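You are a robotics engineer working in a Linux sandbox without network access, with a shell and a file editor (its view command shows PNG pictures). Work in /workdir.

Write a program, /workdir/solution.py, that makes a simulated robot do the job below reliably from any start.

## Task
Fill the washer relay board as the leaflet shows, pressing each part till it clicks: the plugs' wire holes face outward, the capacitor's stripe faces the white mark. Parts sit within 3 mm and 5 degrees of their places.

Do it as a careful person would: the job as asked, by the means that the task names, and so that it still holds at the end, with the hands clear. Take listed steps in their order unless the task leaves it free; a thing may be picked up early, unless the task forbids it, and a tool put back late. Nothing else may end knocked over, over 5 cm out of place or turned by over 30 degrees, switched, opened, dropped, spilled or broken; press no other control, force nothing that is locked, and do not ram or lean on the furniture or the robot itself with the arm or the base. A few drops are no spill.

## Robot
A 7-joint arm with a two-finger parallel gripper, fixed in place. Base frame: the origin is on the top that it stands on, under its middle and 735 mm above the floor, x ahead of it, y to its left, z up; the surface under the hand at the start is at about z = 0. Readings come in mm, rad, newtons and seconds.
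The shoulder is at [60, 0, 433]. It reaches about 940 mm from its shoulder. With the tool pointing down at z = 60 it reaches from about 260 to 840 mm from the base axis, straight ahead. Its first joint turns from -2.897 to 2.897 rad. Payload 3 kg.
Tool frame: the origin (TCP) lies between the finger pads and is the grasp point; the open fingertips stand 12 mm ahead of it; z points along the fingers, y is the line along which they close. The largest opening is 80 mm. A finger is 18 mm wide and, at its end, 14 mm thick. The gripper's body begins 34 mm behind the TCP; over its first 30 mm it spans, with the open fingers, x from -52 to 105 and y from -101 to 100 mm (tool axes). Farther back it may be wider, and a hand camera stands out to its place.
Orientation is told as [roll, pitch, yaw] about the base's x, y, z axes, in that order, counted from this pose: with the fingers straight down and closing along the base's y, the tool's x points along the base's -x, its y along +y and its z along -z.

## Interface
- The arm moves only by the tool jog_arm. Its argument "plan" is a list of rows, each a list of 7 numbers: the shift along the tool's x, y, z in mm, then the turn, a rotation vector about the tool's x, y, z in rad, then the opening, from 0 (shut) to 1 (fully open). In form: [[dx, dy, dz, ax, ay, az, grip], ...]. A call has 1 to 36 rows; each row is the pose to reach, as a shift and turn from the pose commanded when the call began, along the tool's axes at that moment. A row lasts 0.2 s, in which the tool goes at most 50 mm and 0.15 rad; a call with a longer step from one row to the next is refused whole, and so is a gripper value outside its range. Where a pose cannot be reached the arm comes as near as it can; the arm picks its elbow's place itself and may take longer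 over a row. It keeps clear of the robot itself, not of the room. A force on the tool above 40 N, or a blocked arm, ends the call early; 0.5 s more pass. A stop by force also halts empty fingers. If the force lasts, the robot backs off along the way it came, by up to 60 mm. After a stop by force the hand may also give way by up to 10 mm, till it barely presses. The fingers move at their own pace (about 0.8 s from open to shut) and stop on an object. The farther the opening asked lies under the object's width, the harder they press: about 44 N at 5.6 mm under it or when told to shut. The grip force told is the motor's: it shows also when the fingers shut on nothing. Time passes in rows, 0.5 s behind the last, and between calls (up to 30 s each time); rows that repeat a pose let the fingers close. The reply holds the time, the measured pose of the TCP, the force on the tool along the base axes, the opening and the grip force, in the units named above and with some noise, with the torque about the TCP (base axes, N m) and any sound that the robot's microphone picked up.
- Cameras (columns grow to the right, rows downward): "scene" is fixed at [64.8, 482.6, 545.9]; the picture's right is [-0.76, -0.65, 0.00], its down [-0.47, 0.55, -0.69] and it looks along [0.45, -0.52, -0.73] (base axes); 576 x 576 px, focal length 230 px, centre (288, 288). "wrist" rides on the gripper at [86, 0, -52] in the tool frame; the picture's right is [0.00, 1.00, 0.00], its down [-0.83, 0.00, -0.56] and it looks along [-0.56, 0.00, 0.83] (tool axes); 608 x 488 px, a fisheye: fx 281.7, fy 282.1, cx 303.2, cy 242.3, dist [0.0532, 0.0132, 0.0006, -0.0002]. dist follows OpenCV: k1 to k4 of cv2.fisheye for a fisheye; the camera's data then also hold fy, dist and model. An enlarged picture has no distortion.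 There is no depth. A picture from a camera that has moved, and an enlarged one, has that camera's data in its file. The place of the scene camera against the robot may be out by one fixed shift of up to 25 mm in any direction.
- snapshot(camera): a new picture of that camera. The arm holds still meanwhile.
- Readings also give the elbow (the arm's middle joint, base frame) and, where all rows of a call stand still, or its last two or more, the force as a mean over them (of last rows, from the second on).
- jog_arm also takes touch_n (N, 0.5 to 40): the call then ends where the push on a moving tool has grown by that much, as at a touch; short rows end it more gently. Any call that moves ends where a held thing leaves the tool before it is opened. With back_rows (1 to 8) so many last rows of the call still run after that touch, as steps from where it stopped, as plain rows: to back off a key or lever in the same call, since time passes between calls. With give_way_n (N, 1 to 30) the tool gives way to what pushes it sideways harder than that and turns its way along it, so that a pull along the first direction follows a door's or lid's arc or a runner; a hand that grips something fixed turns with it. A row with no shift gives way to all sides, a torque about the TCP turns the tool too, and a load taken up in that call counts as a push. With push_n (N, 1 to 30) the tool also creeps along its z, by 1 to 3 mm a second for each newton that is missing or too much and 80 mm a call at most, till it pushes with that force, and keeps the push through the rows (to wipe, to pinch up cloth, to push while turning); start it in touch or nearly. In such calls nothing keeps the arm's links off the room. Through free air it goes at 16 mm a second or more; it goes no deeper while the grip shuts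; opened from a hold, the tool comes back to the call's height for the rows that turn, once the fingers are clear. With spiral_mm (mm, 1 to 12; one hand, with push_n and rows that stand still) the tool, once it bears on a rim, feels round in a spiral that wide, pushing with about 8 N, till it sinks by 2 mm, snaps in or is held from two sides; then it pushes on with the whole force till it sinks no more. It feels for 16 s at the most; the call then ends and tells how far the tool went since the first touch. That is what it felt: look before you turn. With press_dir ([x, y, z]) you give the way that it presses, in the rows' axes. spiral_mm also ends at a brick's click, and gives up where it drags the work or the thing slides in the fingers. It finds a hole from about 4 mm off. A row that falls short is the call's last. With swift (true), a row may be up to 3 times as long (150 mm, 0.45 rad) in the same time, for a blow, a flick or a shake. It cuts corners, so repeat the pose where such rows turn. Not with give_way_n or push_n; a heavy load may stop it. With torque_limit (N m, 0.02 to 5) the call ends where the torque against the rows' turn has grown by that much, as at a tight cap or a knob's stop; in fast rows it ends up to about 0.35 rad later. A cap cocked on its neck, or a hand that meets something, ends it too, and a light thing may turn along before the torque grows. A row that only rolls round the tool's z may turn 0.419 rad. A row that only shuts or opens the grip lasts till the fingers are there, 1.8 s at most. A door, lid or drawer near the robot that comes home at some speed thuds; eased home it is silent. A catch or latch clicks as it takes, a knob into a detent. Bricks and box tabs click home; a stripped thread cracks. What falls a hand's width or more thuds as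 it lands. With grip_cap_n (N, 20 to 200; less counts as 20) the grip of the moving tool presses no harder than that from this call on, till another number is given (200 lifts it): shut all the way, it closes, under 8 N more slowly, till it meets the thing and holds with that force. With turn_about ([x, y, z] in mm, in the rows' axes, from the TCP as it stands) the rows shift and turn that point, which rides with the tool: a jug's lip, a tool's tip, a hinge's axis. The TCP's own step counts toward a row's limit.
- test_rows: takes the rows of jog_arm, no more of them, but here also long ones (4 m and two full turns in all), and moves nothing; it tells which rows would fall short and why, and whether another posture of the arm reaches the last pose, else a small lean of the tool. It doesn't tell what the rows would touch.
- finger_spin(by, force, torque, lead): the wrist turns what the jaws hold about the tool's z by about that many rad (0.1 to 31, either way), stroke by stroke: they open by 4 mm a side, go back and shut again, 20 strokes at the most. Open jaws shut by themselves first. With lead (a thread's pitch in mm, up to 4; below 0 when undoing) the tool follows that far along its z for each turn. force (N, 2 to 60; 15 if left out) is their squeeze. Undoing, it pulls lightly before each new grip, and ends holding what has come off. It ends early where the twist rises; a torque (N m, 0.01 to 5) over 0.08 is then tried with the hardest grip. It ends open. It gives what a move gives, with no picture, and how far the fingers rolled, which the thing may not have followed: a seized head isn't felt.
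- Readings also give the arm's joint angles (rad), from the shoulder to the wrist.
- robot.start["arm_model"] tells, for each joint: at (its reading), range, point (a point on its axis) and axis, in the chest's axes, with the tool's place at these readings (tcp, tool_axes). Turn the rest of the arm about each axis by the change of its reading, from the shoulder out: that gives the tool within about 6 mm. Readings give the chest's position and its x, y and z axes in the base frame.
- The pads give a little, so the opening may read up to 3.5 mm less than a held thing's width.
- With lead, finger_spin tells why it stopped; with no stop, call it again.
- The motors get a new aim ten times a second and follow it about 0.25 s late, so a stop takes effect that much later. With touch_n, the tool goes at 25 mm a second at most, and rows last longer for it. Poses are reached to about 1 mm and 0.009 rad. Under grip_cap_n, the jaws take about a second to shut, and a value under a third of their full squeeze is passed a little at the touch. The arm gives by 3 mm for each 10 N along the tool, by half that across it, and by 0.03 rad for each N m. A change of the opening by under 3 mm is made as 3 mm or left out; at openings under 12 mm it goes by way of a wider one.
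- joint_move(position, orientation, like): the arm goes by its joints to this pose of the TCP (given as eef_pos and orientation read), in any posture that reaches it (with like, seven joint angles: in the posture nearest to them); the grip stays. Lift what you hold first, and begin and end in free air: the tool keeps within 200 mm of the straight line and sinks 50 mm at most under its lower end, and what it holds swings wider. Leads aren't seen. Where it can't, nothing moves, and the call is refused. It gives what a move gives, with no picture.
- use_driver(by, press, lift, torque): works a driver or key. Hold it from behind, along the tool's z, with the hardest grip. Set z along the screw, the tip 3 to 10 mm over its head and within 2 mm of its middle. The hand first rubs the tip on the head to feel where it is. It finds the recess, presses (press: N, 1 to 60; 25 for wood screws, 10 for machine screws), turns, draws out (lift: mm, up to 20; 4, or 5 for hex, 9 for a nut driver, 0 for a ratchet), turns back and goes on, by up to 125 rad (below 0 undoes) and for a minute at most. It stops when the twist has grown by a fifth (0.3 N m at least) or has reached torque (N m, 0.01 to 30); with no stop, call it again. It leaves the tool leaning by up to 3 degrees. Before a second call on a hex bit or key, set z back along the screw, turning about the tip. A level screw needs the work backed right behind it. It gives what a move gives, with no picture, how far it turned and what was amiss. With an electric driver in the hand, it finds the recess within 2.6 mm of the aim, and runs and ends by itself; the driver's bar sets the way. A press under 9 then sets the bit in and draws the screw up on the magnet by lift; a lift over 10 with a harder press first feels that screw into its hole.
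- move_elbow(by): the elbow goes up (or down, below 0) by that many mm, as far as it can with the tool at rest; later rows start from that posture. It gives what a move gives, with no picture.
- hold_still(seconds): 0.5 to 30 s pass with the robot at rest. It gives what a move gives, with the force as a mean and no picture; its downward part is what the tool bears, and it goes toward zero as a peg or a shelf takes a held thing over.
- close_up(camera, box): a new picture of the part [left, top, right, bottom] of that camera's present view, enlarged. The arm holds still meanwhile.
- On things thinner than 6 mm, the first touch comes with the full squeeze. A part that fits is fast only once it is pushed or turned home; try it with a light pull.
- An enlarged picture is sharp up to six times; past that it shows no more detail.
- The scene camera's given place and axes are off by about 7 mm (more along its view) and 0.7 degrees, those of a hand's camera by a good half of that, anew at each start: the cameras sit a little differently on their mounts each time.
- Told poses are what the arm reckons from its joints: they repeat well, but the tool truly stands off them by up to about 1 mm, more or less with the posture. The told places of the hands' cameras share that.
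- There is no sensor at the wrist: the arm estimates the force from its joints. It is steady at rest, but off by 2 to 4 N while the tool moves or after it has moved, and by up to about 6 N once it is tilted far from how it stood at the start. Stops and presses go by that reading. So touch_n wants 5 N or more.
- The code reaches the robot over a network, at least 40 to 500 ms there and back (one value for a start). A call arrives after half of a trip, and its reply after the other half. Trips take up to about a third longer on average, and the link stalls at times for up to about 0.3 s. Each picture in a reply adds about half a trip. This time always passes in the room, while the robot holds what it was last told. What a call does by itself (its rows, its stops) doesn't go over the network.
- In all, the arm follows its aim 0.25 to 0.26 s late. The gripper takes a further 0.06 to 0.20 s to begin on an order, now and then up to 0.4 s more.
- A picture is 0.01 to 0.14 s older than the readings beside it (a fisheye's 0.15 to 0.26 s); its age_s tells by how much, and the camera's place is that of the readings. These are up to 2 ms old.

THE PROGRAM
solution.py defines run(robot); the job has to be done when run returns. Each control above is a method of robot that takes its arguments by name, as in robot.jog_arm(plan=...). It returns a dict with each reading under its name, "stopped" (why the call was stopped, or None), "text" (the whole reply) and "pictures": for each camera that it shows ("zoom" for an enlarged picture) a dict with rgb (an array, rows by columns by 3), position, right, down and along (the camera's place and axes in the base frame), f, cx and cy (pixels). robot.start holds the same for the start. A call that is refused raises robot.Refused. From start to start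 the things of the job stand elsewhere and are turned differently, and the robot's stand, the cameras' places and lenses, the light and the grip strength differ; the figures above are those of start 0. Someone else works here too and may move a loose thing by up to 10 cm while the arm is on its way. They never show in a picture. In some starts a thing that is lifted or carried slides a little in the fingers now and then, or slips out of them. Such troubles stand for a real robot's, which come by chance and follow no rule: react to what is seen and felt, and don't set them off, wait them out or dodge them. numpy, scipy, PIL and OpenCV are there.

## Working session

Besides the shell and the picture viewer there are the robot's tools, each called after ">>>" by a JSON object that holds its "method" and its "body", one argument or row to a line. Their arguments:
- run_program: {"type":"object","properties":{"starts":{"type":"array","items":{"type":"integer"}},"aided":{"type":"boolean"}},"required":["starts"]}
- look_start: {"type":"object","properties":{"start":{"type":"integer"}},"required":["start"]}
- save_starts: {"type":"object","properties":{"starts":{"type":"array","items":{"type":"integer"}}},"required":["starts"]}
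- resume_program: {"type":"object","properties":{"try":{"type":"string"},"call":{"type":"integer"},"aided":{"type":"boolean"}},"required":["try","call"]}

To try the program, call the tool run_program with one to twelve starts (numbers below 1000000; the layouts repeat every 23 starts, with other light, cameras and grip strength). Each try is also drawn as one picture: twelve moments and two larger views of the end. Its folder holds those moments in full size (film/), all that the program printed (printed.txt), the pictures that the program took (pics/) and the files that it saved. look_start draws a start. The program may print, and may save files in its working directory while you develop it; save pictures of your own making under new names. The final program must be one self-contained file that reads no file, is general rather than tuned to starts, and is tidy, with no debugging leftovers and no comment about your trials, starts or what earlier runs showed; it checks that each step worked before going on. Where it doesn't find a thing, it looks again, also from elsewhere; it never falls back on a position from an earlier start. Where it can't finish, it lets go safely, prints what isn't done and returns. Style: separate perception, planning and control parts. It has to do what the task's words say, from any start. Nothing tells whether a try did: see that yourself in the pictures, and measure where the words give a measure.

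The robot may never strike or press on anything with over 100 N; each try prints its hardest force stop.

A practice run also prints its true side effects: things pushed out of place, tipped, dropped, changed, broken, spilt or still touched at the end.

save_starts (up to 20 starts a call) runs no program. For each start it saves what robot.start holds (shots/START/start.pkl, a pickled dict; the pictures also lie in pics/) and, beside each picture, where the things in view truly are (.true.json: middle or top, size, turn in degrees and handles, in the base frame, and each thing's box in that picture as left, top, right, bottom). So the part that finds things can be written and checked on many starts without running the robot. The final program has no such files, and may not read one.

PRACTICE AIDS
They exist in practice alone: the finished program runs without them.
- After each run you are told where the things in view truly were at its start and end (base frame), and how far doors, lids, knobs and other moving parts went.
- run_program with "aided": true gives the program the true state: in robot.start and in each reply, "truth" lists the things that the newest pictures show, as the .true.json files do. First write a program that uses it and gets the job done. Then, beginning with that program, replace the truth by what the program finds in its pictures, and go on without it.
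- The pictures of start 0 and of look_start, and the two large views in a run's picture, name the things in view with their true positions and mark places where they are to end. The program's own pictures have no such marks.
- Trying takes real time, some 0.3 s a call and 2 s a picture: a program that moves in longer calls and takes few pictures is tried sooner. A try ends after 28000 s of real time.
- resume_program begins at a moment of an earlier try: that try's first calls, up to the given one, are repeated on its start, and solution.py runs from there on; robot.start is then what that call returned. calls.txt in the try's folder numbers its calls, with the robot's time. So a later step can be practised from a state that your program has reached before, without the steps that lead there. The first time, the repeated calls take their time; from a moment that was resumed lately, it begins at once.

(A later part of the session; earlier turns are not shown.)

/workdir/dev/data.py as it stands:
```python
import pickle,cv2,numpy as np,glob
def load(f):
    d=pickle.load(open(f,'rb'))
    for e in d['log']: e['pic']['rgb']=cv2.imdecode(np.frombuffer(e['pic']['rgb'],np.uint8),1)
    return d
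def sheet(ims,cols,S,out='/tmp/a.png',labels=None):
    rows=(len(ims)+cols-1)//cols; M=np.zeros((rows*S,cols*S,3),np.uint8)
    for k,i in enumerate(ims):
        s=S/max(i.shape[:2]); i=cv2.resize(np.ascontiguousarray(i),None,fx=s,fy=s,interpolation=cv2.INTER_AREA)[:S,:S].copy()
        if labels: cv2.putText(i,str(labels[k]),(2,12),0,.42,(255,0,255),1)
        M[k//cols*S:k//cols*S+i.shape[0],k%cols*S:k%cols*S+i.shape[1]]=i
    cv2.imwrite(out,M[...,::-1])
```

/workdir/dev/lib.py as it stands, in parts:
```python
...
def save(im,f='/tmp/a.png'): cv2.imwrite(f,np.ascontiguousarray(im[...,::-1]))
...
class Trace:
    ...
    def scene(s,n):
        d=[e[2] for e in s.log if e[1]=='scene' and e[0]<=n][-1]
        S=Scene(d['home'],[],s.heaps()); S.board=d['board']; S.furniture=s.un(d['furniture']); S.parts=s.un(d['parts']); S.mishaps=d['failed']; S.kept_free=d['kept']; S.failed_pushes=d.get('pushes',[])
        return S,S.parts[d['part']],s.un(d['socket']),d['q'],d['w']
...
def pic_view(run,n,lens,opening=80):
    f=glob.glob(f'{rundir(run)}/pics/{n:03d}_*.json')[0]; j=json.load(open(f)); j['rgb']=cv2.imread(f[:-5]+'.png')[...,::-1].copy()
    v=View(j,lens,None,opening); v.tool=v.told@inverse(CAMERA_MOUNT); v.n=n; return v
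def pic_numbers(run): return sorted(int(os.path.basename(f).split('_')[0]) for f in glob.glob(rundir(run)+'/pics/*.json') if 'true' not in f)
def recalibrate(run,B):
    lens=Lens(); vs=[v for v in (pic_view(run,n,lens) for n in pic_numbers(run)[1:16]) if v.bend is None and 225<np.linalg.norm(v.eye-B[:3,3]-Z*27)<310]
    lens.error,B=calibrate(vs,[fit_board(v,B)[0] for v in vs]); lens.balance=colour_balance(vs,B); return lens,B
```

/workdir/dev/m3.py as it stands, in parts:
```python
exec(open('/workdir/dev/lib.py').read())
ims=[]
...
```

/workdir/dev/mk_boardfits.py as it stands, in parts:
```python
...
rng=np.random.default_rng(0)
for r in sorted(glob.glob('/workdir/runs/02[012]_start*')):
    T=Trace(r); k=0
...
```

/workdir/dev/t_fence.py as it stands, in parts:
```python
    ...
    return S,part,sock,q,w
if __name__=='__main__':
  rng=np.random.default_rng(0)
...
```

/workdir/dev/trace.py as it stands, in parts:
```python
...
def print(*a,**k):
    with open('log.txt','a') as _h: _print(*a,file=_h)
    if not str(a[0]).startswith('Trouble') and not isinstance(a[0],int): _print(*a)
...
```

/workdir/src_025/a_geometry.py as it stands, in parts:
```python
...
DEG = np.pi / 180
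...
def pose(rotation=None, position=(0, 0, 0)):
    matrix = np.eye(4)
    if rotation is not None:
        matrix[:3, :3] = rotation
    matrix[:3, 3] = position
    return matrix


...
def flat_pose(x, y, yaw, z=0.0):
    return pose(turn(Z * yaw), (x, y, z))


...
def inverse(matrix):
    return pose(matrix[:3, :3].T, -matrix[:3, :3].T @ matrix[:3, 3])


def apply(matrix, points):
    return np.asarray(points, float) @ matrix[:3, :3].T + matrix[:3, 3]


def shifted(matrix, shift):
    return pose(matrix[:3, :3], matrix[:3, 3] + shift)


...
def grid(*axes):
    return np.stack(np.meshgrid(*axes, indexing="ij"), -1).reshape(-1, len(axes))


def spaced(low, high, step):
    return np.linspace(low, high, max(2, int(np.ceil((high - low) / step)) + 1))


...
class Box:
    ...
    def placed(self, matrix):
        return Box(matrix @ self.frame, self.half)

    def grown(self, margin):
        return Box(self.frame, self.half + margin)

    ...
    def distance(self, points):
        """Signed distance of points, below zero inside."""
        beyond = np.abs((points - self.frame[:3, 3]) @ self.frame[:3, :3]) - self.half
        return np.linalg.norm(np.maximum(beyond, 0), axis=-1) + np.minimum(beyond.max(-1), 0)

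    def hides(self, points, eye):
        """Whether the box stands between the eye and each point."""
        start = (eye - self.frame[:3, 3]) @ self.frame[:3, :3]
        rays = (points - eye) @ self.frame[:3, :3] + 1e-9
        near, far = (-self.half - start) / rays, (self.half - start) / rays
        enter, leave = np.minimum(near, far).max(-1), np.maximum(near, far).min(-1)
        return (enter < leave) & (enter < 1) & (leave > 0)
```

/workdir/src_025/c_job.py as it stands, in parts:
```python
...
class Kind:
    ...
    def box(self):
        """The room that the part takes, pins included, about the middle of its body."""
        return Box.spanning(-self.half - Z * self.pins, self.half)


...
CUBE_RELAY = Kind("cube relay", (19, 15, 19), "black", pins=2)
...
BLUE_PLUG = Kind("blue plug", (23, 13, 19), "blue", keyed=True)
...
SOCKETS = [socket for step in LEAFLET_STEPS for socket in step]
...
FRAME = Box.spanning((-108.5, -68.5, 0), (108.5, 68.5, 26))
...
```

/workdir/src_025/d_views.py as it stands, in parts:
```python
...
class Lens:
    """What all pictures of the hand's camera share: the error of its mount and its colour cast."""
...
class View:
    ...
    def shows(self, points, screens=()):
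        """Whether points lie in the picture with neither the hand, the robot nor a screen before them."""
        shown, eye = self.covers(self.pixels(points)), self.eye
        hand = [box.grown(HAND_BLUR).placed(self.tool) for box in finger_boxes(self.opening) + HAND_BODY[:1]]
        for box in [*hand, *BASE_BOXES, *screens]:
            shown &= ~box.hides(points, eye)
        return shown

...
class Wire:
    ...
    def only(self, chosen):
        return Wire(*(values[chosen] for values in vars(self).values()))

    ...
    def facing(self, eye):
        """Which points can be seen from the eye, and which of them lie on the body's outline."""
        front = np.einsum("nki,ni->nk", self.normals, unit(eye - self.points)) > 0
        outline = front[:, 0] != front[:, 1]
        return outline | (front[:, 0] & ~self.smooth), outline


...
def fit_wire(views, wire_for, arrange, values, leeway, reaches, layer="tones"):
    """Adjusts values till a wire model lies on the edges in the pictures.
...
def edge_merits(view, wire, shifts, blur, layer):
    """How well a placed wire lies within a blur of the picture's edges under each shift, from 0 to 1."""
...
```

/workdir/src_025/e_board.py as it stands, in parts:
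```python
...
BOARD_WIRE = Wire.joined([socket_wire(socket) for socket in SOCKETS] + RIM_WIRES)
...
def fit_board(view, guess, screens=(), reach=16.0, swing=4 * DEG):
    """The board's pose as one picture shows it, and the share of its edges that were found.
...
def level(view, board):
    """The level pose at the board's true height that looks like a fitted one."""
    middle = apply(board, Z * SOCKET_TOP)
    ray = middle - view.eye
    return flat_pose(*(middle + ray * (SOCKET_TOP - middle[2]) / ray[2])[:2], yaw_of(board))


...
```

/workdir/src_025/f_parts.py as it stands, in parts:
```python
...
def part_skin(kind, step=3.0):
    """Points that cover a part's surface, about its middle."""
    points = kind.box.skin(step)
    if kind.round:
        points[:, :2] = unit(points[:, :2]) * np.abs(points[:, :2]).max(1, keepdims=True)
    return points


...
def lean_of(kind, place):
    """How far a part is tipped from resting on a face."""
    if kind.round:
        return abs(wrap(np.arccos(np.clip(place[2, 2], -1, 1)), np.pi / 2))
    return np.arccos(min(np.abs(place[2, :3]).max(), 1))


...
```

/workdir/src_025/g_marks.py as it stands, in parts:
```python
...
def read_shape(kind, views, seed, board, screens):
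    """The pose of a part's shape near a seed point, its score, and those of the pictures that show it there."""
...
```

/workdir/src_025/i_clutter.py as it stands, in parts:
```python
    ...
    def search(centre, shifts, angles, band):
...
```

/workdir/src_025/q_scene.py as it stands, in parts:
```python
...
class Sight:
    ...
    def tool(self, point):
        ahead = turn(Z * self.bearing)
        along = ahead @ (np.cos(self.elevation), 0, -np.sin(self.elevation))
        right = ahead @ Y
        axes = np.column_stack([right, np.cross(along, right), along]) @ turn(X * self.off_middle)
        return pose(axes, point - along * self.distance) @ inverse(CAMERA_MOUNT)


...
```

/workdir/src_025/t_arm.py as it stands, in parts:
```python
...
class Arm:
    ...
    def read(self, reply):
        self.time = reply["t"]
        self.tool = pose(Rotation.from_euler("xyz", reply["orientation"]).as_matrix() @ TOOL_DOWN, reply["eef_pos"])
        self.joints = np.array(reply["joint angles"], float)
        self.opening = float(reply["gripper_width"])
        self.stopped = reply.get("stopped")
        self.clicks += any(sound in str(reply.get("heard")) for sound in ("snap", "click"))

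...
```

```bash
cd /workdir && export OMP_NUM_THREADS=1 OPENBLAS_NUM_THREADS=1 && cat > dev/film.py <<'E'
exec(open('/workdir/dev/lib.py').read())
def lows(run):
    L=Lens()
    for n in pic_numbers(run):
        v=pic_view(run,n,L)
        if v.tool[2,3]<100 and v.bend is None and v.focal[0]>700: yield v
def tell(v): return f'{v.n}:({v.tool[0,3]:.0f},{v.tool[1,3]:.0f},{v.tool[2,3]:.0f})t{np.degrees(np.arcsin(v.tool[2,0])):.0f}'
def strip(run,ns,S=210,cols=6):
    L=Lens(); ims=[]
    for n in ns:
        im=cv2.resize(pic_view(run,n,L).rgb,(S,S),interpolation=cv2.INTER_AREA); cv2.putText(im,str(n),(3,14),0,.5,(255,0,255),2); ims.append(im)
    while len(ims)%cols: ims.append(ims[0]*0)
    save(np.vstack([np.hstack(ims[i:i+cols]) for i in range(0,len(ims),cols)]))
E
python3 - <<'E'
exec(open('/workdir/dev/film.py').read())
r='025_start311'
V=list(lows(r)); print(' '.join(tell(v) for v in V))
strip(r,[v.n for v in V][12:52],128,10)
E
```

```text
93:(210,-350,86)t28 97:(159,-373,95)t-24 101:(202,-298,96)t28 107:(186,-228,97)t28 122:(230,-221,94)t28 133:(160,-189,98)t28 141:(292,-283,95)t28 150:(214,151,97)t28 179:(320,216,91)t28 187:(243,309,95)t28 198:(76,328,86)t28 205:(86,359,99)t-15 212:(163,-172,57)t28 222:(20,-270,59)t28 231:(29,-285,89)t28 246:(25,-266,47)t-26 257:(24,-276,62)t47 265:(25,-289,95)t28 279:(23,-273,56)t-0 296:(268,6,78)t-0 310:(235,264,61)t0 325:(267,54,86)t-0 340:(191,-309,51)t46 354:(41,-383,61)t-31 363:(64,-382,92)t28 370:(48,-388,47)t-0 385:(268,-87,82)t-0 401:(241,326,59)t28 415:(469,121,68)t28 424:(460,103,88)t28 435:(466,122,45)t-30 448:(472,131,60)t47 456:(477,137,92)t28 467:(468,126,52)t-0 480:(268,-38,78)t0 494:(260,211,56)t-0 505:(228,52,78)t-0 518:(171,-233,49)t-0 528:(50,-270,60)t-0 538:(64,-276,87)t28 544:(68,-253,100)t-15 548:(51,-267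,43)t-26 560:(43,-278,59)t47 569:(39,-287,91)t28 580:(46,-273,46)t0 595:(227,6,78)t-0 610:(329,209,50)t-30 620:(315,207,91)t28 644:(319,217,52)t-0 660:(302,217,93)t28 672:(349,240,99)t-25 677:(318,215,50)t0 686:(316,199,93)t28 699:(337,266,98)t-25 705:(317,244,48)t0 718:(315,228,91)t28 738:(322,256,56)t14 745:(318,240,99)t28 754:(348,234,100)t-25 763:(318,260,51)t0 786:(184,-350,86)t28 789:(209,-341,99)t-15 810:(414,202,91)t28 818:(410,187,49)t-26 829:(440,175,59)t47 837:(437,163,91)t28 845:(439,177,47)t-0 857:(255,-39,78)t-0 872:(231,-230,49)t-30 883:(187,-241,68)t47 892:(186,-250,99)t28 903:(197,-239,54)t-12 919:(223,57,80)t-12 932:(240,146,51)t0 946:(251,-88,78)t0 960:(315,-299,49)t-30 971:(264,-229,67)t47 980:(277,-231,98)t28 990:(261,-236,56)t-12 1001:(211,-81,79)t-12 1015:(70,346,42)t42 1026:(10,367,59)t-31 1037:(32,357,89)t28 1050:(14,363,45)t-12 1075:(216,-33,79)t-12 1091:(196,-361,38)t0 1099:(200,-270,65)t0 1109:(208,-255,95)t28 1119:(198,-272,50)t-30 1129:(210,-264,67)t47 1137:(219,-268,98)t28 1147:(203,-268,54)t-0 1162:(219,11,78)t-0
```

View /tmp/a.png

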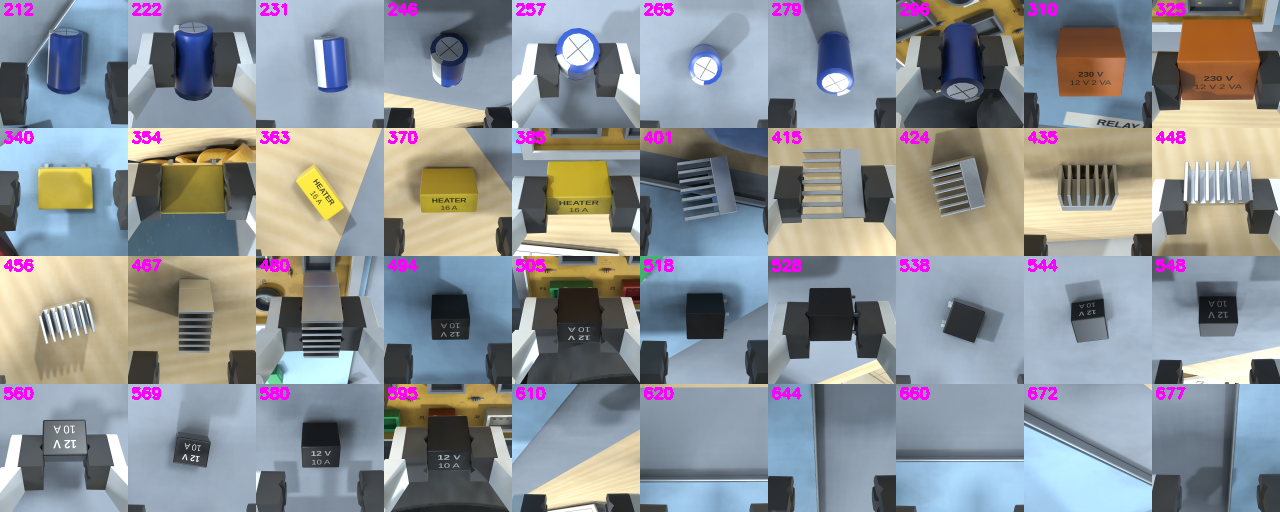

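```bash
cd /workdir && cat src/f_parts.py
```

```text
# ======================================================================================
# Perception: the parts
# ======================================================================================

LEAST_SCORE, GOOD_SCORE, PLAIN_SCORE = 0.47, 0.62, 0.8
FIN_THICKNESS, FIN_ROOT = 1.5, -5.0
LEVELS = (0.0, PLATE_TOP, BOARD_TOP, SOCKET_TOP)
FLOORS = [Box.spanning((*-box.half[:2], -60), (*box.half[:2], top))
          for box, top in ((PLATE, PLATE_TOP), (FRAME, BOARD_TOP))]
FIXTURE_EDGES = np.concatenate([BOARD_WIRE.points, Wire.drawn(rectangle(*2 * PLATE.half[:2]), PLATE_TOP, 3).points])
FIN_PLACES = np.linspace(-1, 1, 7) * (HEAT_SINK.half[0] - FIN_THICKNESS / 2)


@functools.lru_cache(maxsize=None)
def part_wire(kind, step=1.2):
    """The edges of a part about its middle; they are a little rounded."""
    half = kind.half - 0.18
    body = Wire.prism(outline_of(kind, -0.18), -half[2], half[2], step)
    if kind is not HEAT_SINK:
        return body
    wires = [body.only((body.points[:, 2] < half[2] - 0.01) | (np.abs(body.points[:, 0]) > half[0] - 0.01))]
    for x in np.sort(np.add.outer(FIN_PLACES, (-FIN_THICKNESS / 2, FIN_THICKNESS / 2)).ravel())[1:-1]:
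        wires.append(Wire.line(np.array([x, -half[1], half[2]]), np.array([x, half[1], half[2]]), (Z, Z), 3 * step))
        wires += [Wire.line(np.array([x, side * half[1], FIN_ROOT]), np.array([x, side * half[1], half[2]]),
                            (Y * side, Y * side), 3 * step) for side in (-1, 1)]
    for side in (-1, 1):
        wires.append(Wire.line(np.array([-half[0], side * half[1], FIN_ROOT]),
                               np.array([half[0], side * half[1], FIN_ROOT]), (Y * side, Y * side), step))
    return Wire.joined(wires)


@functools.lru_cache(maxsize=None)
def part_skin(kind, step=3.0):
    """Points that cover a part's surface, about its middle."""
    points = kind.box.skin(step)
    if kind.round:
        points[:, :2] = unit(points[:, :2]) * np.abs(points[:, :2]).max(1, keepdims=True)
    return points


def depth_below(kind, rotation):
    """How far a turned part reaches down from its middle."""
    if kind.round:
        return kind.half[2] * abs(rotation[2, 2]) + kind.half[0] * np.hypot(*rotation[2, :2])
    return np.abs(rotation[2]) @ kind.half + kind.pins * max(rotation[2, 2], 0)


def lean_of(kind, place):
    """How far a part is tipped from resting on a face."""
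    if kind.round:
        return abs(wrap(np.arccos(np.clip(place[2, 2], -1, 1)), np.pi / 2))
    return np.arccos(min(np.abs(place[2, :3]).max(), 1))


def ground_under(point, board):
    """The height of what lies under a point, and how far it is from there to a step in the ground."""
    local = apply(inverse(board), point) * (1, 1, 0)
    plate, frame = (np.abs(local[:2]) - box.half[:2] for box in (PLATE, FRAME))
    if frame.max() < 0:
        return SOCKET_FLOOR, 0.0
    if plate.max() < 0:
        return PLATE_TOP, min(-plate.max(), np.linalg.norm(np.maximum(frame, 0)))
    return 0.0, np.linalg.norm(np.maximum(plate, 0))


def unrest(kind, place, board, others):
    """By how much a placed part hovers off what would have to bear it, or is sunk into something."""
    skin = apply(place, part_skin(kind))
    local, edges = apply(inverse(board), skin), apply(inverse(place) @ board, FIXTURE_EDGES)
    if kind.round:
        edges = np.outer(np.linalg.norm(edges[:, :2], axis=1), X) + edges * Z
    floor = min(local[:, 2].min(), *(box.distance(local).min() for box in FLOORS))
    prop = min([Box(np.eye(4), kind.half).distance(edges).min()] + [box.distance(skin).min() / 2 for box in others])
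    return max(abs(min(floor, prop)), prop if lean_of(kind, place) > 6 * DEG else 0)


def downhill(point, board, within):
    """The ways in which the ground steps down near a point."""
    local = apply(inverse(board), point)[:2]
    ways = []
    for box, axis in itertools.product((PLATE, FRAME), (0, 1)):
        beyond = np.abs(local) - box.half[:2]
        if abs(beyond[axis]) < within and beyond[1 - axis] < within:
            ways.append(board[:3, axis] * np.sign(local[axis]))
    return ways


def attitudes(kind):
    """For each face on which a part's shape can rest, its rotations on level ground."""
    lying, on_end, on_top = turn(X * np.pi / 2), turn(Y * np.pi / 2), turn(X * np.pi)
    yaws = np.arange(0, 360 if kind is HEAT_SINK else 180, 10) * DEG
    if kind.round:
        return [[np.eye(3)], [turn(Z * yaw) @ lying for yaw in yaws]]
    faces = [np.eye(3), lying] + [on_end] * (kind.size[0] not in kind.size[1:]) + [on_top] * (kind is HEAT_SINK)
    return [[turn(Z * yaw) @ face for yaw in yaws] for face in faces]


def borders(view, kind, place, screens, width=1.3):
    """Points just inside and just outside a placed part's outline."""
    wire = visible_wire(part_wire(kind, 2.4), screens, outline=True)(view, place).placed(place)
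    outward = unit(np.cross(wire.tangents, wire.points - view.eye))
    outward *= np.sign(np.einsum("ni,ni->n", outward, wire.points - place[:3, 3]))[:, None]
    return wire.points - width * outward, wire.points + width * outward


def fin_pairs():
    """Pairs of points on the heat sink with their face's normal: fin against gap, and two on a plain face."""
    half, pitch = HEAT_SINK.half, FIN_PLACES[1] - FIN_PLACES[0]
    finned, plain = [], []
    for x, way in [*itertools.product(FIN_PLACES[:-1], [1]), *itertools.product(FIN_PLACES[1:], [-1])]:
        across = X * way * pitch / 2
        finned += [((x, y, half[2]), across, Z) for y in (-5.5, 0, 5.5)]
        finned += [((x, side * half[1], z), across, Y * side) for side in (-1, 1) for z in (-3, 2, 6.5, 11)]
        plain += [((0.9 * x, side * half[1], z), across, Y * side) for side in (-1, 1) for z in (-11, -7)]
        plain += [((0.9 * x, y, -half[2]), across, -Z) for y in (-4, 4)]
        plain += [((side * half[0], 0.45 * x, z), across[[1, 0, 2]], X * side) for side in (-1, 1) for z in (-9, 0, 9)]
    return np.array(finned), np.array(plain)


FIN_PAIRS = fin_pairs()


def surface_merits(view, kind, place, shifts, width, screens):
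    """How well a part explains the picture's colours under each shift; the heat sink is known by its fins."""
    if kind is not HEAT_SINK:
        inside, outside = borders(view, kind, place, screens, width)
        if len(inside) < 8:
            return np.zeros(len(shifts))
        within, without = (sample(view.layer(kind.colour), shifted_pixels(view, points, shifts))[..., 0].mean(1)
                           for points in (inside, outside))
        return within - 0.65 * without
    merits = np.zeros(len(shifts))
    for pairs, finned in zip(FIN_PAIRS, (True, False)):
        first, step, normals = (pairs[:, column] @ place[:3, :3].T for column in range(3))
        first = first + place[:3, 3]
        weights = np.maximum((normals * unit(view.eye - first)).sum(1) - 0.15, 0) * view.shows(first, screens)
        seen = weights > 0
        if seen.any():
            one, other = (sample(view.layer("tones"), shifted_pixels(view, points[seen], shifts))[..., 1]
                          for points in (first, first + step))
            values = np.tanh((one - other) / 0.3) if finned else -np.tanh(np.abs(one - other) / 0.2)
            merits += values @ weights[seen] / (weights.sum() + 3)
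    return merits


def part_merits(view, kind, place, shifts, blur, screens):
    """How well a part explains the picture's edges and colours under each shift."""
    wire = visible_wire(part_wire(kind, 2.4), screens, outline=kind is HEAT_SINK)(view, place).placed(place)
    if len(wire.points) < 8:
        return np.zeros(len(shifts))
    return (edge_merits(view, wire, shifts, blur, "tones")
            + 0.6 * surface_merits(view, kind, place, shifts, max(1.0, 1.2 * blur), screens))


def refine_part(kind, views, start, leeway, screens=(), axes=np.eye(3)):
    """The pose near a start at which a part's edges lie on those in the pictures, and a score from 0 to 1.

    The leeway is along and about the given axes. Each picture may be out by a little of its own.
    """
    def arrange(values, index):
        place = pose(turn(axes @ values[3:6]) @ start[:3, :3], start[:3, 3] + axes @ values[:3])
        return place, views[index].camera @ pose(None, (*values[6 + 2 * index:][:2], 0))

    reaches = np.minimum((2.2, 1.6, 1.2, 0.9, 0.7), 1.0 if kind is HEAT_SINK else 9)
    leeway = [*leeway] + [0.3 if len(views) > 1 else 0.01] * (2 * len(views))
    values, agreement = fit_wire(views, visible_wire(part_wire(kind), screens), arrange, np.zeros(len(leeway)),
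                                 leeway, reaches)
    place = arrange(values, 0)[0]
    surfaces = [surface_merits(view, kind, place, (view.eye - arrange(values, index)[1][:3, 3])[None], 1.3, screens)
                for index, view in enumerate(views)]
    if kind is HEAT_SINK:
        return place, 0.55 * agreement + 0.45 * np.max(surfaces)
    return place, 0.7 * agreement + 0.3 * np.mean(surfaces)


def shows_part(view, kind, place, screens):
    """Whether a picture has most of the edges of a placed part."""
    _, agreement = fit_wire([view], visible_wire(part_wire(kind), screens),
                            lambda values, _: (shifted(place, values), view.camera),
                            np.zeros(3), [0.4] * 3, (1.2, 0.9, 0.7))
    return agreement > 0.42


def rest_part(kind, views, start, leeway, board, screens):
    """A refined pose, and a score that is the lower the less a part could rest like that.

    One picture tells little of the depth, so the part may move along the line of sight to another level.
    """
    place, score = refine_part(kind, views, start, leeway, screens)
    if len(views) == 1 and unrest(kind, place, board, screens) > 2:
        ray, lowest = place[:3, 3] - views[0].eye, place[2, 3] - depth_below(kind, place[:3, :3])
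        options = [shifted(place, ray * (height - lowest) / ray[2]) for height in LEVELS if abs(height - lowest) < 20]
        start = min([place, *options], key=lambda option: unrest(kind, option, board, screens))
        place, score = refine_part(kind, views, start, (*leeway[:2], 0.2, *leeway[3:]), screens)
    return place, score - 0.013 * np.clip(unrest(kind, place, board, screens) - 1, 0, 5.5) ** 2


def best_shift(kind, views, place, shifts, blur, screens):
    merits = sum(part_merits(view, kind, place, shifts, blur, screens) for view in views)
    return merits.max(), shifted(place, shifts[merits.argmax()])


def locate(kind, views, seed, reach, board, screens=(), effort=1):
    """The pose of a part's shape within reach of a seed point, and its score. More effort follows up more guesses."""
    size = np.linalg.norm(kind.half)
    uneven = ground_under(seed, board)[1] < size + reach
    rises = (-8, -4, 0, 4, 8) if uneven and len(views) > 1 else [0]
    coarse = 1.6 if kind is HEAT_SINK else 2.2

    def roughly(rotation, sunk=0.0):
        place = pose(rotation, (*seed[:2], max(ground_under(seed, board)[0] - sunk, 0) + depth_below(kind, rotation)))
        return best_shift(kind, views, place, grid(*[spaced(-reach, reach, coarse)] * 2, rises), 0.6 * coarse, screens)

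    def finely(starts, turns, leeway, count=4):
        shifts = grid(*[spaced(-3, 3, 1.0)] * 2, (-2, 0, 2) if len(rises) > 1 else [0])
        trials = [best_shift(kind, views, pose(rotation @ start[:3, :3], start[:3, 3]), shifts, 0.6, screens)
                  for start in starts for rotation in turns]
        return best_fit(rest_part(kind, views, start, leeway, board, screens)
                        for start in best_of(trials, count * effort))

    swings = [turn(Z * angle * DEG) for angle in (-4, 0, 4)]
    flat = [best_of([roughly(rotation) for rotation in face], 3 * effort) for face in attitudes(kind)]
    resting = (3, 3, 3 if uneven else 0.1 + 0.3 * kind.pins, 0.004, 0.004, 0.2)
    place, score = best_fit(finely(starts, swings, resting, 2) for starts in flat)
    if score > 0.55 and ground_under(place[:3, 3], board)[1] > size + 2:
        return place, score
    hinges = [np.cross(Z, way) for way in downhill(place[:3, 3], board, size)]
    leaning = []
    for rotation in sum(attitudes(kind), []):
        edges = [edge * sign for edge in rotation.T for sign in (1, -1) if abs(edge[2]) < 0.5 and effort > 1]
        leaning += [roughly(turn(hinge * angle * DEG) @ rotation, PLATE_TOP)
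                    for hinge in hinges + edges for angle in (13, 25, 36)]
    leaning = best_of(leaning, 5 * effort)
    tips = [turn(turn(Z * way) @ X * angle * DEG) for way in np.arange(8) * 45 * DEG for angle in (10, 25)]
    loose = (3, 3, 3, 0.2, 0.2, 0.2)
    tilted, tilted_score = best_fit([finely([place] + [starts[0] for starts in flat], tips, loose)]
                                    + ([finely(leaning, swings, loose)] if leaning else []))
    return (tilted, tilted_score) if tilted_score > score + (0.03 if len(views) > 1 else 0.07) else (place, score)


def stands_round(kind, place):
    """Whether a part looks the same after any turn about the vertical."""
    return kind.round and abs(place[2, 2]) > 0.95


def relocate(kind, view, place, reach, screens=()):
    """The pose and score of a part that should rest about as it did, within reach of where it was."""
    shifts = grid(*[spaced(-reach, reach, 1.5)] * 2, [0])
    angles = [0] if stands_round(kind, place) else np.arange(-2, 3) * min(reach, 6) * DEG
    trials = [best_shift(kind, [view], pose(turn(Z * angle) @ place[:3, :3], place[:3, 3]), shifts, 0.9, screens)
              for angle in angles]
    leeway = (3, 3, 0.1, 0.002, 0.002, 1e-4 if stands_round(kind, place) else 0.2)
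    return best_fit(refine_part(kind, [view], start, leeway, screens) for start in best_of(trials, 2))


def locate_held(kind, view, held):
    """The pose in the tool's frame and the score of a part that may have slid or swung between the pads.

    The less a pose differs from the one before, the likelier it is; a slide is likeliest downwards, a swing is rare.
    """
    axes, place = view.tool[:3, :3], view.tool @ held

    def doubt(shifts, angle):
        return 0.012 * np.abs(shifts[..., 2]) + 0.03 * np.linalg.norm(shifts[..., :2], axis=-1) + abs(angle)

    def refined(start, leeway):
        found, score = refine_part(kind, [view], start, leeway, axes=axes)
        return found, score - doubt(found[:3, 3] - place[:3, 3], gap(found, place)[1])

    fits = [refined(place, (0.5, 0.3, 0.5, 0.005, 0.01, 0.005))]
    if fits[0][1] < 0.75:
        shifts, trials = grid(spaced(-7, 7, 1.0), [0], spaced(-4, 12, 1.0)) @ axes.T, []
        for angle in np.arange(-30, 31, 5) * DEG:
            swung = pose(turn(axes[:, 1] * angle) @ place[:3, :3], place[:3, 3])
            merits = part_merits(view, kind, swung, shifts, 0.7, ()) - 1.3 * doubt(shifts, angle)
            trials.append((merits.max(), shifted(swung, shifts[merits.argmax()])))
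        fits += [refined(trial, (0.7, 0.3, 0.7, 0.005, 0.02, 0.005)) for trial in best_of(trials, 4)]
    found, score = best_fit(fits)
    return inverse(view.tool) @ found, score
```

```bash
cd /workdir && grep -h " inspect " runs/02[012]_start*/log.txt | grep -v LOST | python3 -c "
import sys,re,collections,numpy as np
D=collections.defaultdict(list)
for l in sys.stdin:
    m=re.search(r'inspect (.*?) (SURE|unsure) (\d+)/(\d+) (\S+)',l); D[m.group(1)].append(float(m.group(5)))
for k,v in D.items(): print(k,len(v),np.sort(v)[:14].tolist(),np.median(v))
"
```

```text
red plug 90 [0.67, 0.7, 0.71, 0.72, 0.73, 0.74, 0.74, 0.75, 0.75, 0.76, 0.76, 0.76, 0.76, 0.78] 0.83
heater relay 81 [0.8, 0.83, 0.84, 0.84, 0.85, 0.86, 0.86, 0.86, 0.86, 0.86, 0.86, 0.87, 0.87, 0.87] 0.91
cube relay 244 [0.63, 0.63, 0.67, 0.71, 0.72, 0.73, 0.73, 0.74, 0.75, 0.75, 0.76, 0.77, 0.77, 0.78] 0.84
fuse carrier 82 [0.78, 0.79, 0.79, 0.8, 0.81, 0.83, 0.83, 0.83, 0.84, 0.84, 0.84, 0.85, 0.85, 0.86] 0.91
blue plug 108 [0.73, 0.74, 0.77, 0.78, 0.79, 0.8, 0.82, 0.82, 0.83, 0.84, 0.84, 0.84, 0.84, 0.84] 0.88
capacitor 108 [0.66, 0.68, 0.69, 0.69, 0.7, 0.7, 0.71, 0.71, 0.71, 0.71, 0.71, 0.71, 0.72, 0.72] 0.8
heat sink 99 [0.63, 0.63, 0.63, 0.65, 0.65, 0.67, 0.67, 0.67, 0.67, 0.67, 0.68, 0.69, 0.69, 0.7] 0.82
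white plug 104 [0.62, 0.67, 0.68, 0.69, 0.72, 0.72, 0.72, 0.73, 0.73, 0.73, 0.74, 0.75, 0.75, 0.75] 0.81
buzzer 67 [0.63, 0.63, 0.63, 0.68, 0.68, 0.69, 0.7, 0.71, 0.71, 0.72, 0.72, 0.73, 0.73, 0.73] 0.84
transformer 61 [0.83, 0.87, 0.87, 0.87, 0.88, 0.88, 0.88, 0.88, 0.89, 0.89, 0.89, 0.89, 0.89, 0.89] 0.91
```

```bash
cd /workdir && export OMP_NUM_THREADS=1 OPENBLAS_NUM_THREADS=1 && grep -c finds_seated runs/02[012]_start*/log.txt | grep -v ":0"; sed -n '/^def read_shape/,$p' src/g_marks.py | head -60; python3 - <<'E'
exec(open('/workdir/dev/film.py').read())
def replay(r,B0,Bn,kind,ns,P,board_pic=None):
    lens,B=recalibrate(r,B0)
    if board_pic:
        v=pic_view(r,board_pic,lens); B,a=fit_board(v,Bn,(),30,6*DEG); B=level(v,B); print('board',B[:3,3],a)
    views=[]; P=np.array(P,float)
    for n in ns:
        v=pic_view(r,n,lens,40)
        place,score,vs=read_shape(kind,[*views,v],P,B,[])
        if vs: views=vs; P=place[:3,3]
        print(r,n,len(vs),round(score,2),place[:3,3].round(1),'lean %.0f'%np.degrees(lean_of(kind,place)),flush=True)
print([n for n in pic_numbers('025_start311') if 590<n<765])
replay('025_start313',flat_pose(230,-115,-90*DEG),flat_pose(230,-115,-90*DEG),BLUE_PLUG,[807,813,817,821,824],(192,-182,30),797)
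replay('025_start311',flat_pose(230,-15,-90*DEG),None,CUBE_RELAY,[n for n in pic_numbers('025_start311') if 612<n<644],(333,204,10))
replay('025_start311',flat_pose(230,-15,-90*DEG),None,CUBE_RELAY,[n for n in pic_numbers('025_start311') if 655<n<677],(319,217,10))
E
```

```text
def read_shape(kind, views, seed, board, screens):
    """The pose of a part's shape near a seed point, its score, and those of the pictures that show it there."""
    readings = []
    for effort in (1, 4):
        place, score = locate(kind, views[-3:], seed, 7, board, screens, effort)
        shown = [view for view in views if shows_part(view, kind, place, screens)]
        if 0 < len(shown) < len(views):
            place, score = locate(kind, shown[-3:], place[:3, 3], 5, board, screens)
        readings.append((place, score, shown if score > LEAST_SCORE else []))
        if score > GOOD_SCORE and len(shown) > 1 or len(views) == 1:
            break
    return max(readings, key=lambda reading: weight_of(*reading[1:]))


def read_marks(kind, views, place, screens):
    """The pose of a part whose shape is located, and whether the pictures leave no doubt which way round it lies."""
    place, top, front = orient(kind, views, place, screens)
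    if kind is WHITE_PLUG and len(views) > 1:
        place, _ = refine_part(kind, views[-3:], place, (1, 1, 0.6, 0.004, 0.004, 0.05), screens)
    if kind is CAPACITOR and place[2, 2] > 0.9:
        place, front = face_stripe(views, place, screens)
    return place, top > 0.3 and (front > 0.3 or place[2, 2] < 0.9)
[595, 596, 610, 617, 620, 626, 631, 637, 644, 657, 660, 663, 669, 672, 677, 683, 686, 692, 695, 699, 705, 715, 718, 724, 728, 732, 738, 742, 745, 751, 754, 758, 763]
board [ 230.774 -115.42     0.   ] 0.5981892817182249
025_start313 807 1 0.78 [ 185.2 -180.9   36.5] lean 0
025_start313 813 2 0.57 [ 186.6 -180.9   28.9] lean 0
025_start313 817 2 0.61 [ 187.8 -180.9   30. ] lean 11
025_start313 821 0 0.42 [ 189.9 -181.4   22.4] lean 0
025_start313 824 3 0.62 [ 191.6 -181.1   29.3] lean 39
025_start311 617 0 0.0 [323.  194.   11.5] lean 0
025_start311 620 1 0.5 [321.6 213.2  14.6] lean 18
025_start311 626 1 0.56 [319.1 227.3  13.6] lean 18
025_start311 631 0 0.28 [319.8 227.   14.3] lean 21
025_start311 637 0 0.38 [318.1 214.6  13.2] lean 14
025_start311 657 0 0.0 [310.4 200.   20.5] lean 0
025_start311 660 1 0.51 [319.8 223.   10.9] lean 15
025_start311 663 0 0.34 [319.6 227.1  14.1] lean 21
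025_start311 669 0 0.26 [320.3 234.7   9.2] lean 9
025_start311 672 0 0.15 [327.  235.2  11.6] lean 0
```

```bash
cd /workdir && cat src/c_job.py && sed -n 1,60p src/e_board.py && sed -n '/^def visible_wire/,$p' src/d_views.py
```

```text
# ======================================================================================
# The job: the parts, the board and the leaflet's steps
# ======================================================================================

@dataclass(frozen=True)
class Kind:
    """A kind of part. Its x is its long side, its z points up when it is fitted, its front looks along -y.

    A keyed part has to face the right way; the others may also be fitted turned round.
    """
    name: str
    size: tuple
    colour: str
    round: bool = False
    keyed: bool = False
    pins: float = 0.0

    @property
    def half(self):
        return np.array(self.size) / 2

    @property
    def box(self):
        """The room that the part takes, pins included, about the middle of its body."""
        return Box.spanning(-self.half - Z * self.pins, self.half)


TRANSFORMER = Kind("transformer", (32, 27, 24), "orange", pins=2)
CAPACITOR = Kind("capacitor", (18, 18, 30), "blue", round=True, keyed=True)
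HEAT_SINK = Kind("heat sink", (28, 16, 26), "metal")
HEATER_RELAY = Kind("heater relay", (28, 13, 20), "yellow", pins=2)
CUBE_RELAY = Kind("cube relay", (19, 15, 19), "black", pins=2)
BUZZER = Kind("buzzer", (16, 16, 16), "black", round=True)
FUSE = Kind("fuse carrier", (25, 11, 16), "green", pins=2)
RED_PLUG = Kind("red plug", (13, 13, 19), "red", keyed=True)
WHITE_PLUG = Kind("white plug", (18, 13, 19), "white", keyed=True)
BLUE_PLUG = Kind("blue plug", (23, 13, 19), "blue", keyed=True)


@dataclass(frozen=True)
class Socket:
    """A socket of the board. The board's x runs along its rows, its y away from the edge with the plugs."""
    name: str
    kind: Kind
    x: float
    y: float

    @property
    def seat(self):
        """The pose of the fitted part on the board: wire holes and stripe look along -y."""
        return pose(None, (self.x, self.y, SOCKET_FLOOR + self.kind.pins + self.kind.half[2]))


LEAFLET_STEPS = [
    [Socket("C1", CAPACITOR, -20, 38), Socket("T1", TRANSFORMER, -68, 36)],
    [Socket("K4", HEATER_RELAY, 73, 38), Socket("HS", HEAT_SINK, 24, 38)],
    [Socket("K1", CUBE_RELAY, -66, -2), Socket("K2", CUBE_RELAY, -21, -2), Socket("K3", CUBE_RELAY, 24, -2)],
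    [Socket("F1", FUSE, -70, -42), Socket("BZ", BUZZER, 72, -2)],
    [Socket("J3", BLUE_PLUG, 69, -42), Socket("J2", WHITE_PLUG, 20, -42), Socket("J1", RED_PLUG, -24, -42)],
]
SOCKETS = [socket for step in LEAFLET_STEPS for socket in step]
KINDS = list(dict.fromkeys(socket.kind for socket in SOCKETS))

# Heights over the bench, and the fixture in the board's axes.
BOARD_TOP, SOCKET_FLOOR, SOCKET_TOP = 20.4, 22.0, 27.0
SOCKET_WALL, SOCKET_PLAY = 2.9, 0.6
PLATE = Box.spanning((-335, -80, 0), (335, 80, 9))
PLATE_TOP = 9.0
FRAME = Box.spanning((-108.5, -68.5, 0), (108.5, 68.5, 26))
FRAME_TOP, RIM_WIDTH = 26.0, 8.0


# ======================================================================================
# Perception: the board
# ======================================================================================

def outline_of(kind, margin=0.0):
    length, width = 2 * (kind.half[:2] + margin)
    return circle(length) if kind.round else rectangle(length, width)


def socket_wire(socket):
    tight = 0.3 if socket.kind.round else 0.0
    walls = Wire.prism(outline_of(socket.kind, SOCKET_WALL - tight), BOARD_TOP, SOCKET_TOP, 1.6)
    mouth = Wire.drawn(outline_of(socket.kind, SOCKET_PLAY - tight), SOCKET_TOP, 1.6)
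    return Wire.joined([walls, mouth]).placed(flat_pose(socket.x, socket.y, 0))


RIM_WIRES = [Wire.drawn(rectangle(*2 * (FRAME.half[:2] - inset)), FRAME_TOP, 5) for inset in (0, RIM_WIDTH)]
BOARD_WIRE = Wire.joined([socket_wire(socket) for socket in SOCKETS] + RIM_WIRES)
SOCKET_TINTS = {"F1": (-0.7, -0.4), "J1": (1.0, 0.1), "J3": (-0.4, 0.6)}
BOARD_TINT, PLATE_TINT = (0.3, -0.9), (-0.15, 0.15)


def ground_points(frame, half_x, half_y, step, height):
    """A level grid of points round a frame's origin, as rows along y and columns along x."""
    xs, ys = np.meshgrid(np.arange(-half_x, half_x + 1e-6, step), np.arange(-half_y, half_y + 1e-6, step))
    return apply(frame, np.stack([xs, ys, np.full_like(xs, height)], -1))


def board_pattern(points):
    """The tints of the empty board and of its surroundings at points in its axes, and where they are known."""
    x, y = np.abs(points[..., 0]), np.abs(points[..., 1])
    pattern = np.zeros((*x.shape, 2), np.float32)
    pattern[(x > FRAME.half[0]) | (y > FRAME.half[1])] = PLATE_TINT
    pattern[(x < FRAME.half[0] - RIM_WIDTH) & (y < FRAME.half[1] - RIM_WIDTH)] = BOARD_TINT
    for socket in SOCKETS:
        inside = (np.abs(points[..., :2] - (socket.x, socket.y)) < socket.kind.half[:2] + SOCKET_WALL).all(-1)
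        pattern[inside] = SOCKET_TINTS.get(socket.name, (0, 0))
    return pattern, (x < 175) & (y < PLATE.half[1])


def spot_board(view, around, reach, step=4.0):
    """Rough poses of the board near a place, by its colours; the likeliest comes first."""
    ground = ground_points(pose(None, (*around[:2], 0)), reach + 196, reach + 196, step, SOCKET_FLOOR)
    shown = view.shows(ground).astype(np.float32)[..., None]
    seen = np.clip(tints(view.colours(ground)), -1.1, 1.1) * shown

    def sums(image, pattern):
        return cv2.matchTemplate(image.astype(np.float32), pattern.astype(np.float32), cv2.TM_CCORR)

    found = []
    for yaw in np.arange(0, 360, 4) * DEG:
        pattern, known = board_pattern(ground_points(flat_pose(0, 0, -yaw), 196, 196, step, 0))
        pattern = (pattern - pattern[known].mean(0)) * known[..., None]
        count = sums(shown, known) + 1
        means = [sums(seen[..., channel], known) / count for channel in (0, 1)]
        spread = sums((seen ** 2).sum(-1), known) - count * (means[0] ** 2 + means[1] ** 2)
        match = sums(seen, pattern) - sum(means[channel] * sums(shown, pattern[..., channel]) for channel in (0, 1))
        match /= np.sqrt((np.maximum(spread, 0) + 0.02 * known.sum()) * (pattern ** 2).sum())
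def visible_wire(wire, screens=(), outline=False):
    """A chooser of those points of a wire, or of its outline, that a view shows."""
    def choose(view, place):
        placed = wire.placed(place)
        return wire.only(placed.facing(view.eye)[outline] & view.shows(placed.points, screens))
    return choose


def shifted_pixels(view, points, shifts):
    """The pixels of points under each of many small shifts."""
    pixels = view.pixels(points)
    slopes = (view.pixels(points + np.eye(3)[:, None]) - pixels).reshape(3, -1)
    return (pixels.ravel() + shifts @ slopes).reshape(len(shifts), -1, 2).astype(np.float32)


def edge_merits(view, wire, shifts, blur, layer):
    """How well a placed wire lies within a blur of the picture's edges under each shift, from 0 to 1."""
    wire = wire.only(slice(None, None, max(1, len(wire.points) // 200)))
    across = unit(view.pixels(wire.points + 0.2 * wire.tangents) - view.pixels(wire.points))[:, ::-1] * (1, -1)
    side = (across * max(1.0, blur * view.scale(wire.points.mean(0)))).astype(np.float32)
    places = shifted_pixels(view, wire.points, shifts)
    step = sample(view.layer(layer), places + side) - sample(view.layer(layer), places - side)
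    return (np.minimum(np.einsum("snc,snc->sn", step, step) / 0.36, 1) ** 0.25).mean(1)


def best_of(trials, count):
    """The poses of the best of some trials, each a merit and a pose."""
    return [place for _, place in sorted(trials, key=lambda trial: -trial[0])[:count]]


def best_fit(fits):
    """The best of some fits, each a pose and a score."""
    return max(fits, key=lambda fit: fit[1])
```

```bash
cd /workdir && export OMP_NUM_THREADS=1 OPENBLAS_NUM_THREADS=1 && cat > dev/t_through.py <<'E'
exec(open('/workdir/dev/film.py').read())
def through(view,kind,place,board):
    wire=BOARD_WIRE.placed(board)
    wire=wire.only(wire.facing(view.eye)[0] & view.shows(wire.points) & kind.box.grown(-1.5).placed(place).hides(wire.points,view.eye))
    if len(wire.points)<12: return len(wire.points),0,0
    _,a=fit_wire([view],lambda v,p:wire,lambda values,_:(pose(None,values),view.camera),np.zeros(3),[0.4]*3,(1.2,0.9,0.7))
    return len(wire.points),round(float(a),2),round(float(edge_merits(view,wire,grid(*[spaced(-1,1,0.5)]*2,[0]),0.5,'tones').max()),2)
if __name__=='__main__':
  r='025_start313'; lens,B=recalibrate(r,flat_pose(230,-115,-90*DEG))
  v=pic_view(r,797,lens); B=level(v,fit_board(v,B,(),30,6*DEG)[0])
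  views=[]; P=np.array((192,-182,30.))
  for n in [807,813,817,821,824]:
    v=pic_view(r,n,lens,40); place,score,vs=read_shape(BLUE_PLUG,[*views,v],P,B,[])
    if vs: views=vs; P=place[:3,3]; print('phantom',n,round(score,2),[through(x,BLUE_PLUG,place,B) for x in vs])
  for d in sorted(glob.glob('/workdir/runs/02[012]_start*')):
    T=Trace(d)
    for n,a,res in ((e[0],e[2],e[3]) for e in T.log if e[1]=='read_shape'):
        if res[2] and FRAME.placed(a[3]).distance(res[0][:3,3]*(1,1,0)+Z*10)<3:
            a,res=T.un(a),T.un(res)
            print(d[-3:],n,a[0].name,apply(inverse(a[3]),res[0][:3,3]).round(),'%.2f'%res[1],[through(x,a[0],res[0],a[3]) for x in res[2]],flush=True)
E
python3 dev/t_through.py
```

```text
phantom 807 0.78 [(21, 0.57, 0.92)]
phantom 813 0.57 [(8, 0, 0), (35, 0.73, 0.99)]
phantom 817 0.61 [(21, 0.65, 0.91), (36, 0.72, 0.99)]
phantom 824 0.62 [(34, 0.7, 0.93), (21, 0.62, 0.72), (35, 0.34, 0.8)]
```

```bash
cd /workdir && export OMP_NUM_THREADS=1 OPENBLAS_NUM_THREADS=1 && python3 - <<'E'
__name__='x'
exec(open('/workdir/dev/t_through.py').read())
import collections
D=collections.defaultdict(list)
for d in sorted(glob.glob('/workdir/runs/022_start*')):
    T=Trace(d)
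    for n,a,res in [(e[0],e[2],e[3]) for e in T.log if e[1]=='fit_board'][8:]:
        try: S=T.scene(n)[0]
        except Exception: continue
        v=T.un(a[0]); B=res[0]
        for s in SOCKETS:
            place=B@s.seat
            if np.linalg.norm(place[:3,3]-v.eye)>230 or v.shows(apply(place,part_skin(s.kind)),T.un(a[2]) if 0 else ()).mean()<.99: continue
            filled=any(p.socket is s for p in S.parts)
            if not filled and s is T.scene(n)[2]: continue
            r=through(v,s.kind,shifted(place,Z*(0 if filled else 2)),B)
            if r[0]>=12: D[s.kind.name,filled].append(r[1:])
for k in sorted(D): x=np.array(D[k]); print(k,len(x),np.percentile(x[:,0],(0,10,50,90,100)).round(2),np.percentile(x[:,1],(0,10,50,90,100)).round(2))
E
```

```text
('blue plug', False) 15 [0.3  0.37 0.54 0.79 0.93] [0.45 0.58 0.97 0.99 1.  ]
('blue plug', True) 16 [0.   0.02 0.14 0.31 0.53] [0.18 0.44 0.5  0.57 0.64]
('buzzer', False) 28 [0.   0.01 0.95 0.97 0.98] [0.18 0.2  0.92 0.97 0.98]
('buzzer', True) 27 [0.18 0.23 0.29 0.36 0.42] [0.48 0.5  0.62 0.71 0.79]
('capacitor', False) 8 [0.93 0.94 0.96 0.96 0.97] [0.91 0.92 0.94 0.94 0.94]
('capacitor', True) 52 [0.03 0.22 0.32 0.47 0.57] [0.22 0.43 0.5  0.65 0.68]
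('cube relay', False) 69 [0.05 0.52 0.58 0.64 0.7 ] [0.31 0.81 0.86 0.9  1.  ]
('cube relay', True) 117 [0.12 0.17 0.26 0.39 0.53] [0.34 0.45 0.54 0.6  0.73]
('fuse carrier', False) 9 [0.08 0.32 0.53 0.64 0.92] [0.3  0.4  0.89 0.97 1.  ]
('fuse carrier', True) 12 [0.03 0.06 0.16 0.56 0.56] [0.31 0.31 0.6  0.65 0.66]
('heat sink', False) 24 [0.2  0.54 0.61 0.7  0.73] [0.42 0.77 0.82 0.85 0.91]
('heat sink', True) 40 [0.1  0.18 0.29 0.43 0.53] [0.48 0.52 0.58 0.65 0.85]
('heater relay', False) 1 [0.58 0.58 0.58 0.58 0.58] [0.84 0.84 0.84 0.84 0.84]
('heater relay', True) 40 [0.03 0.09 0.16 0.28 0.38] [0.26 0.31 0.44 0.55 0.6 ]
('red plug', False) 46 [0.01 0.42 0.52 0.62 0.8 ] [0.22 0.74 0.83 0.93 0.98]
('transformer', False) 9 [0.52 0.53 0.55 0.58 0.68] [0.77 0.82 0.87 0.88 0.89]
('transformer', True) 18 [0.02 0.03 0.12 0.18 0.19] [0.17 0.21 0.34 0.36 0.38]
('white plug', False) 31 [0.45 0.47 0.58 0.77 0.86] [0.75 0.81 0.89 0.98 1.  ]
('white plug', True) 11 [0.03 0.05 0.11 0.29 0.34] [0.29 0.3  0.44 0.5  0.5 ]
```

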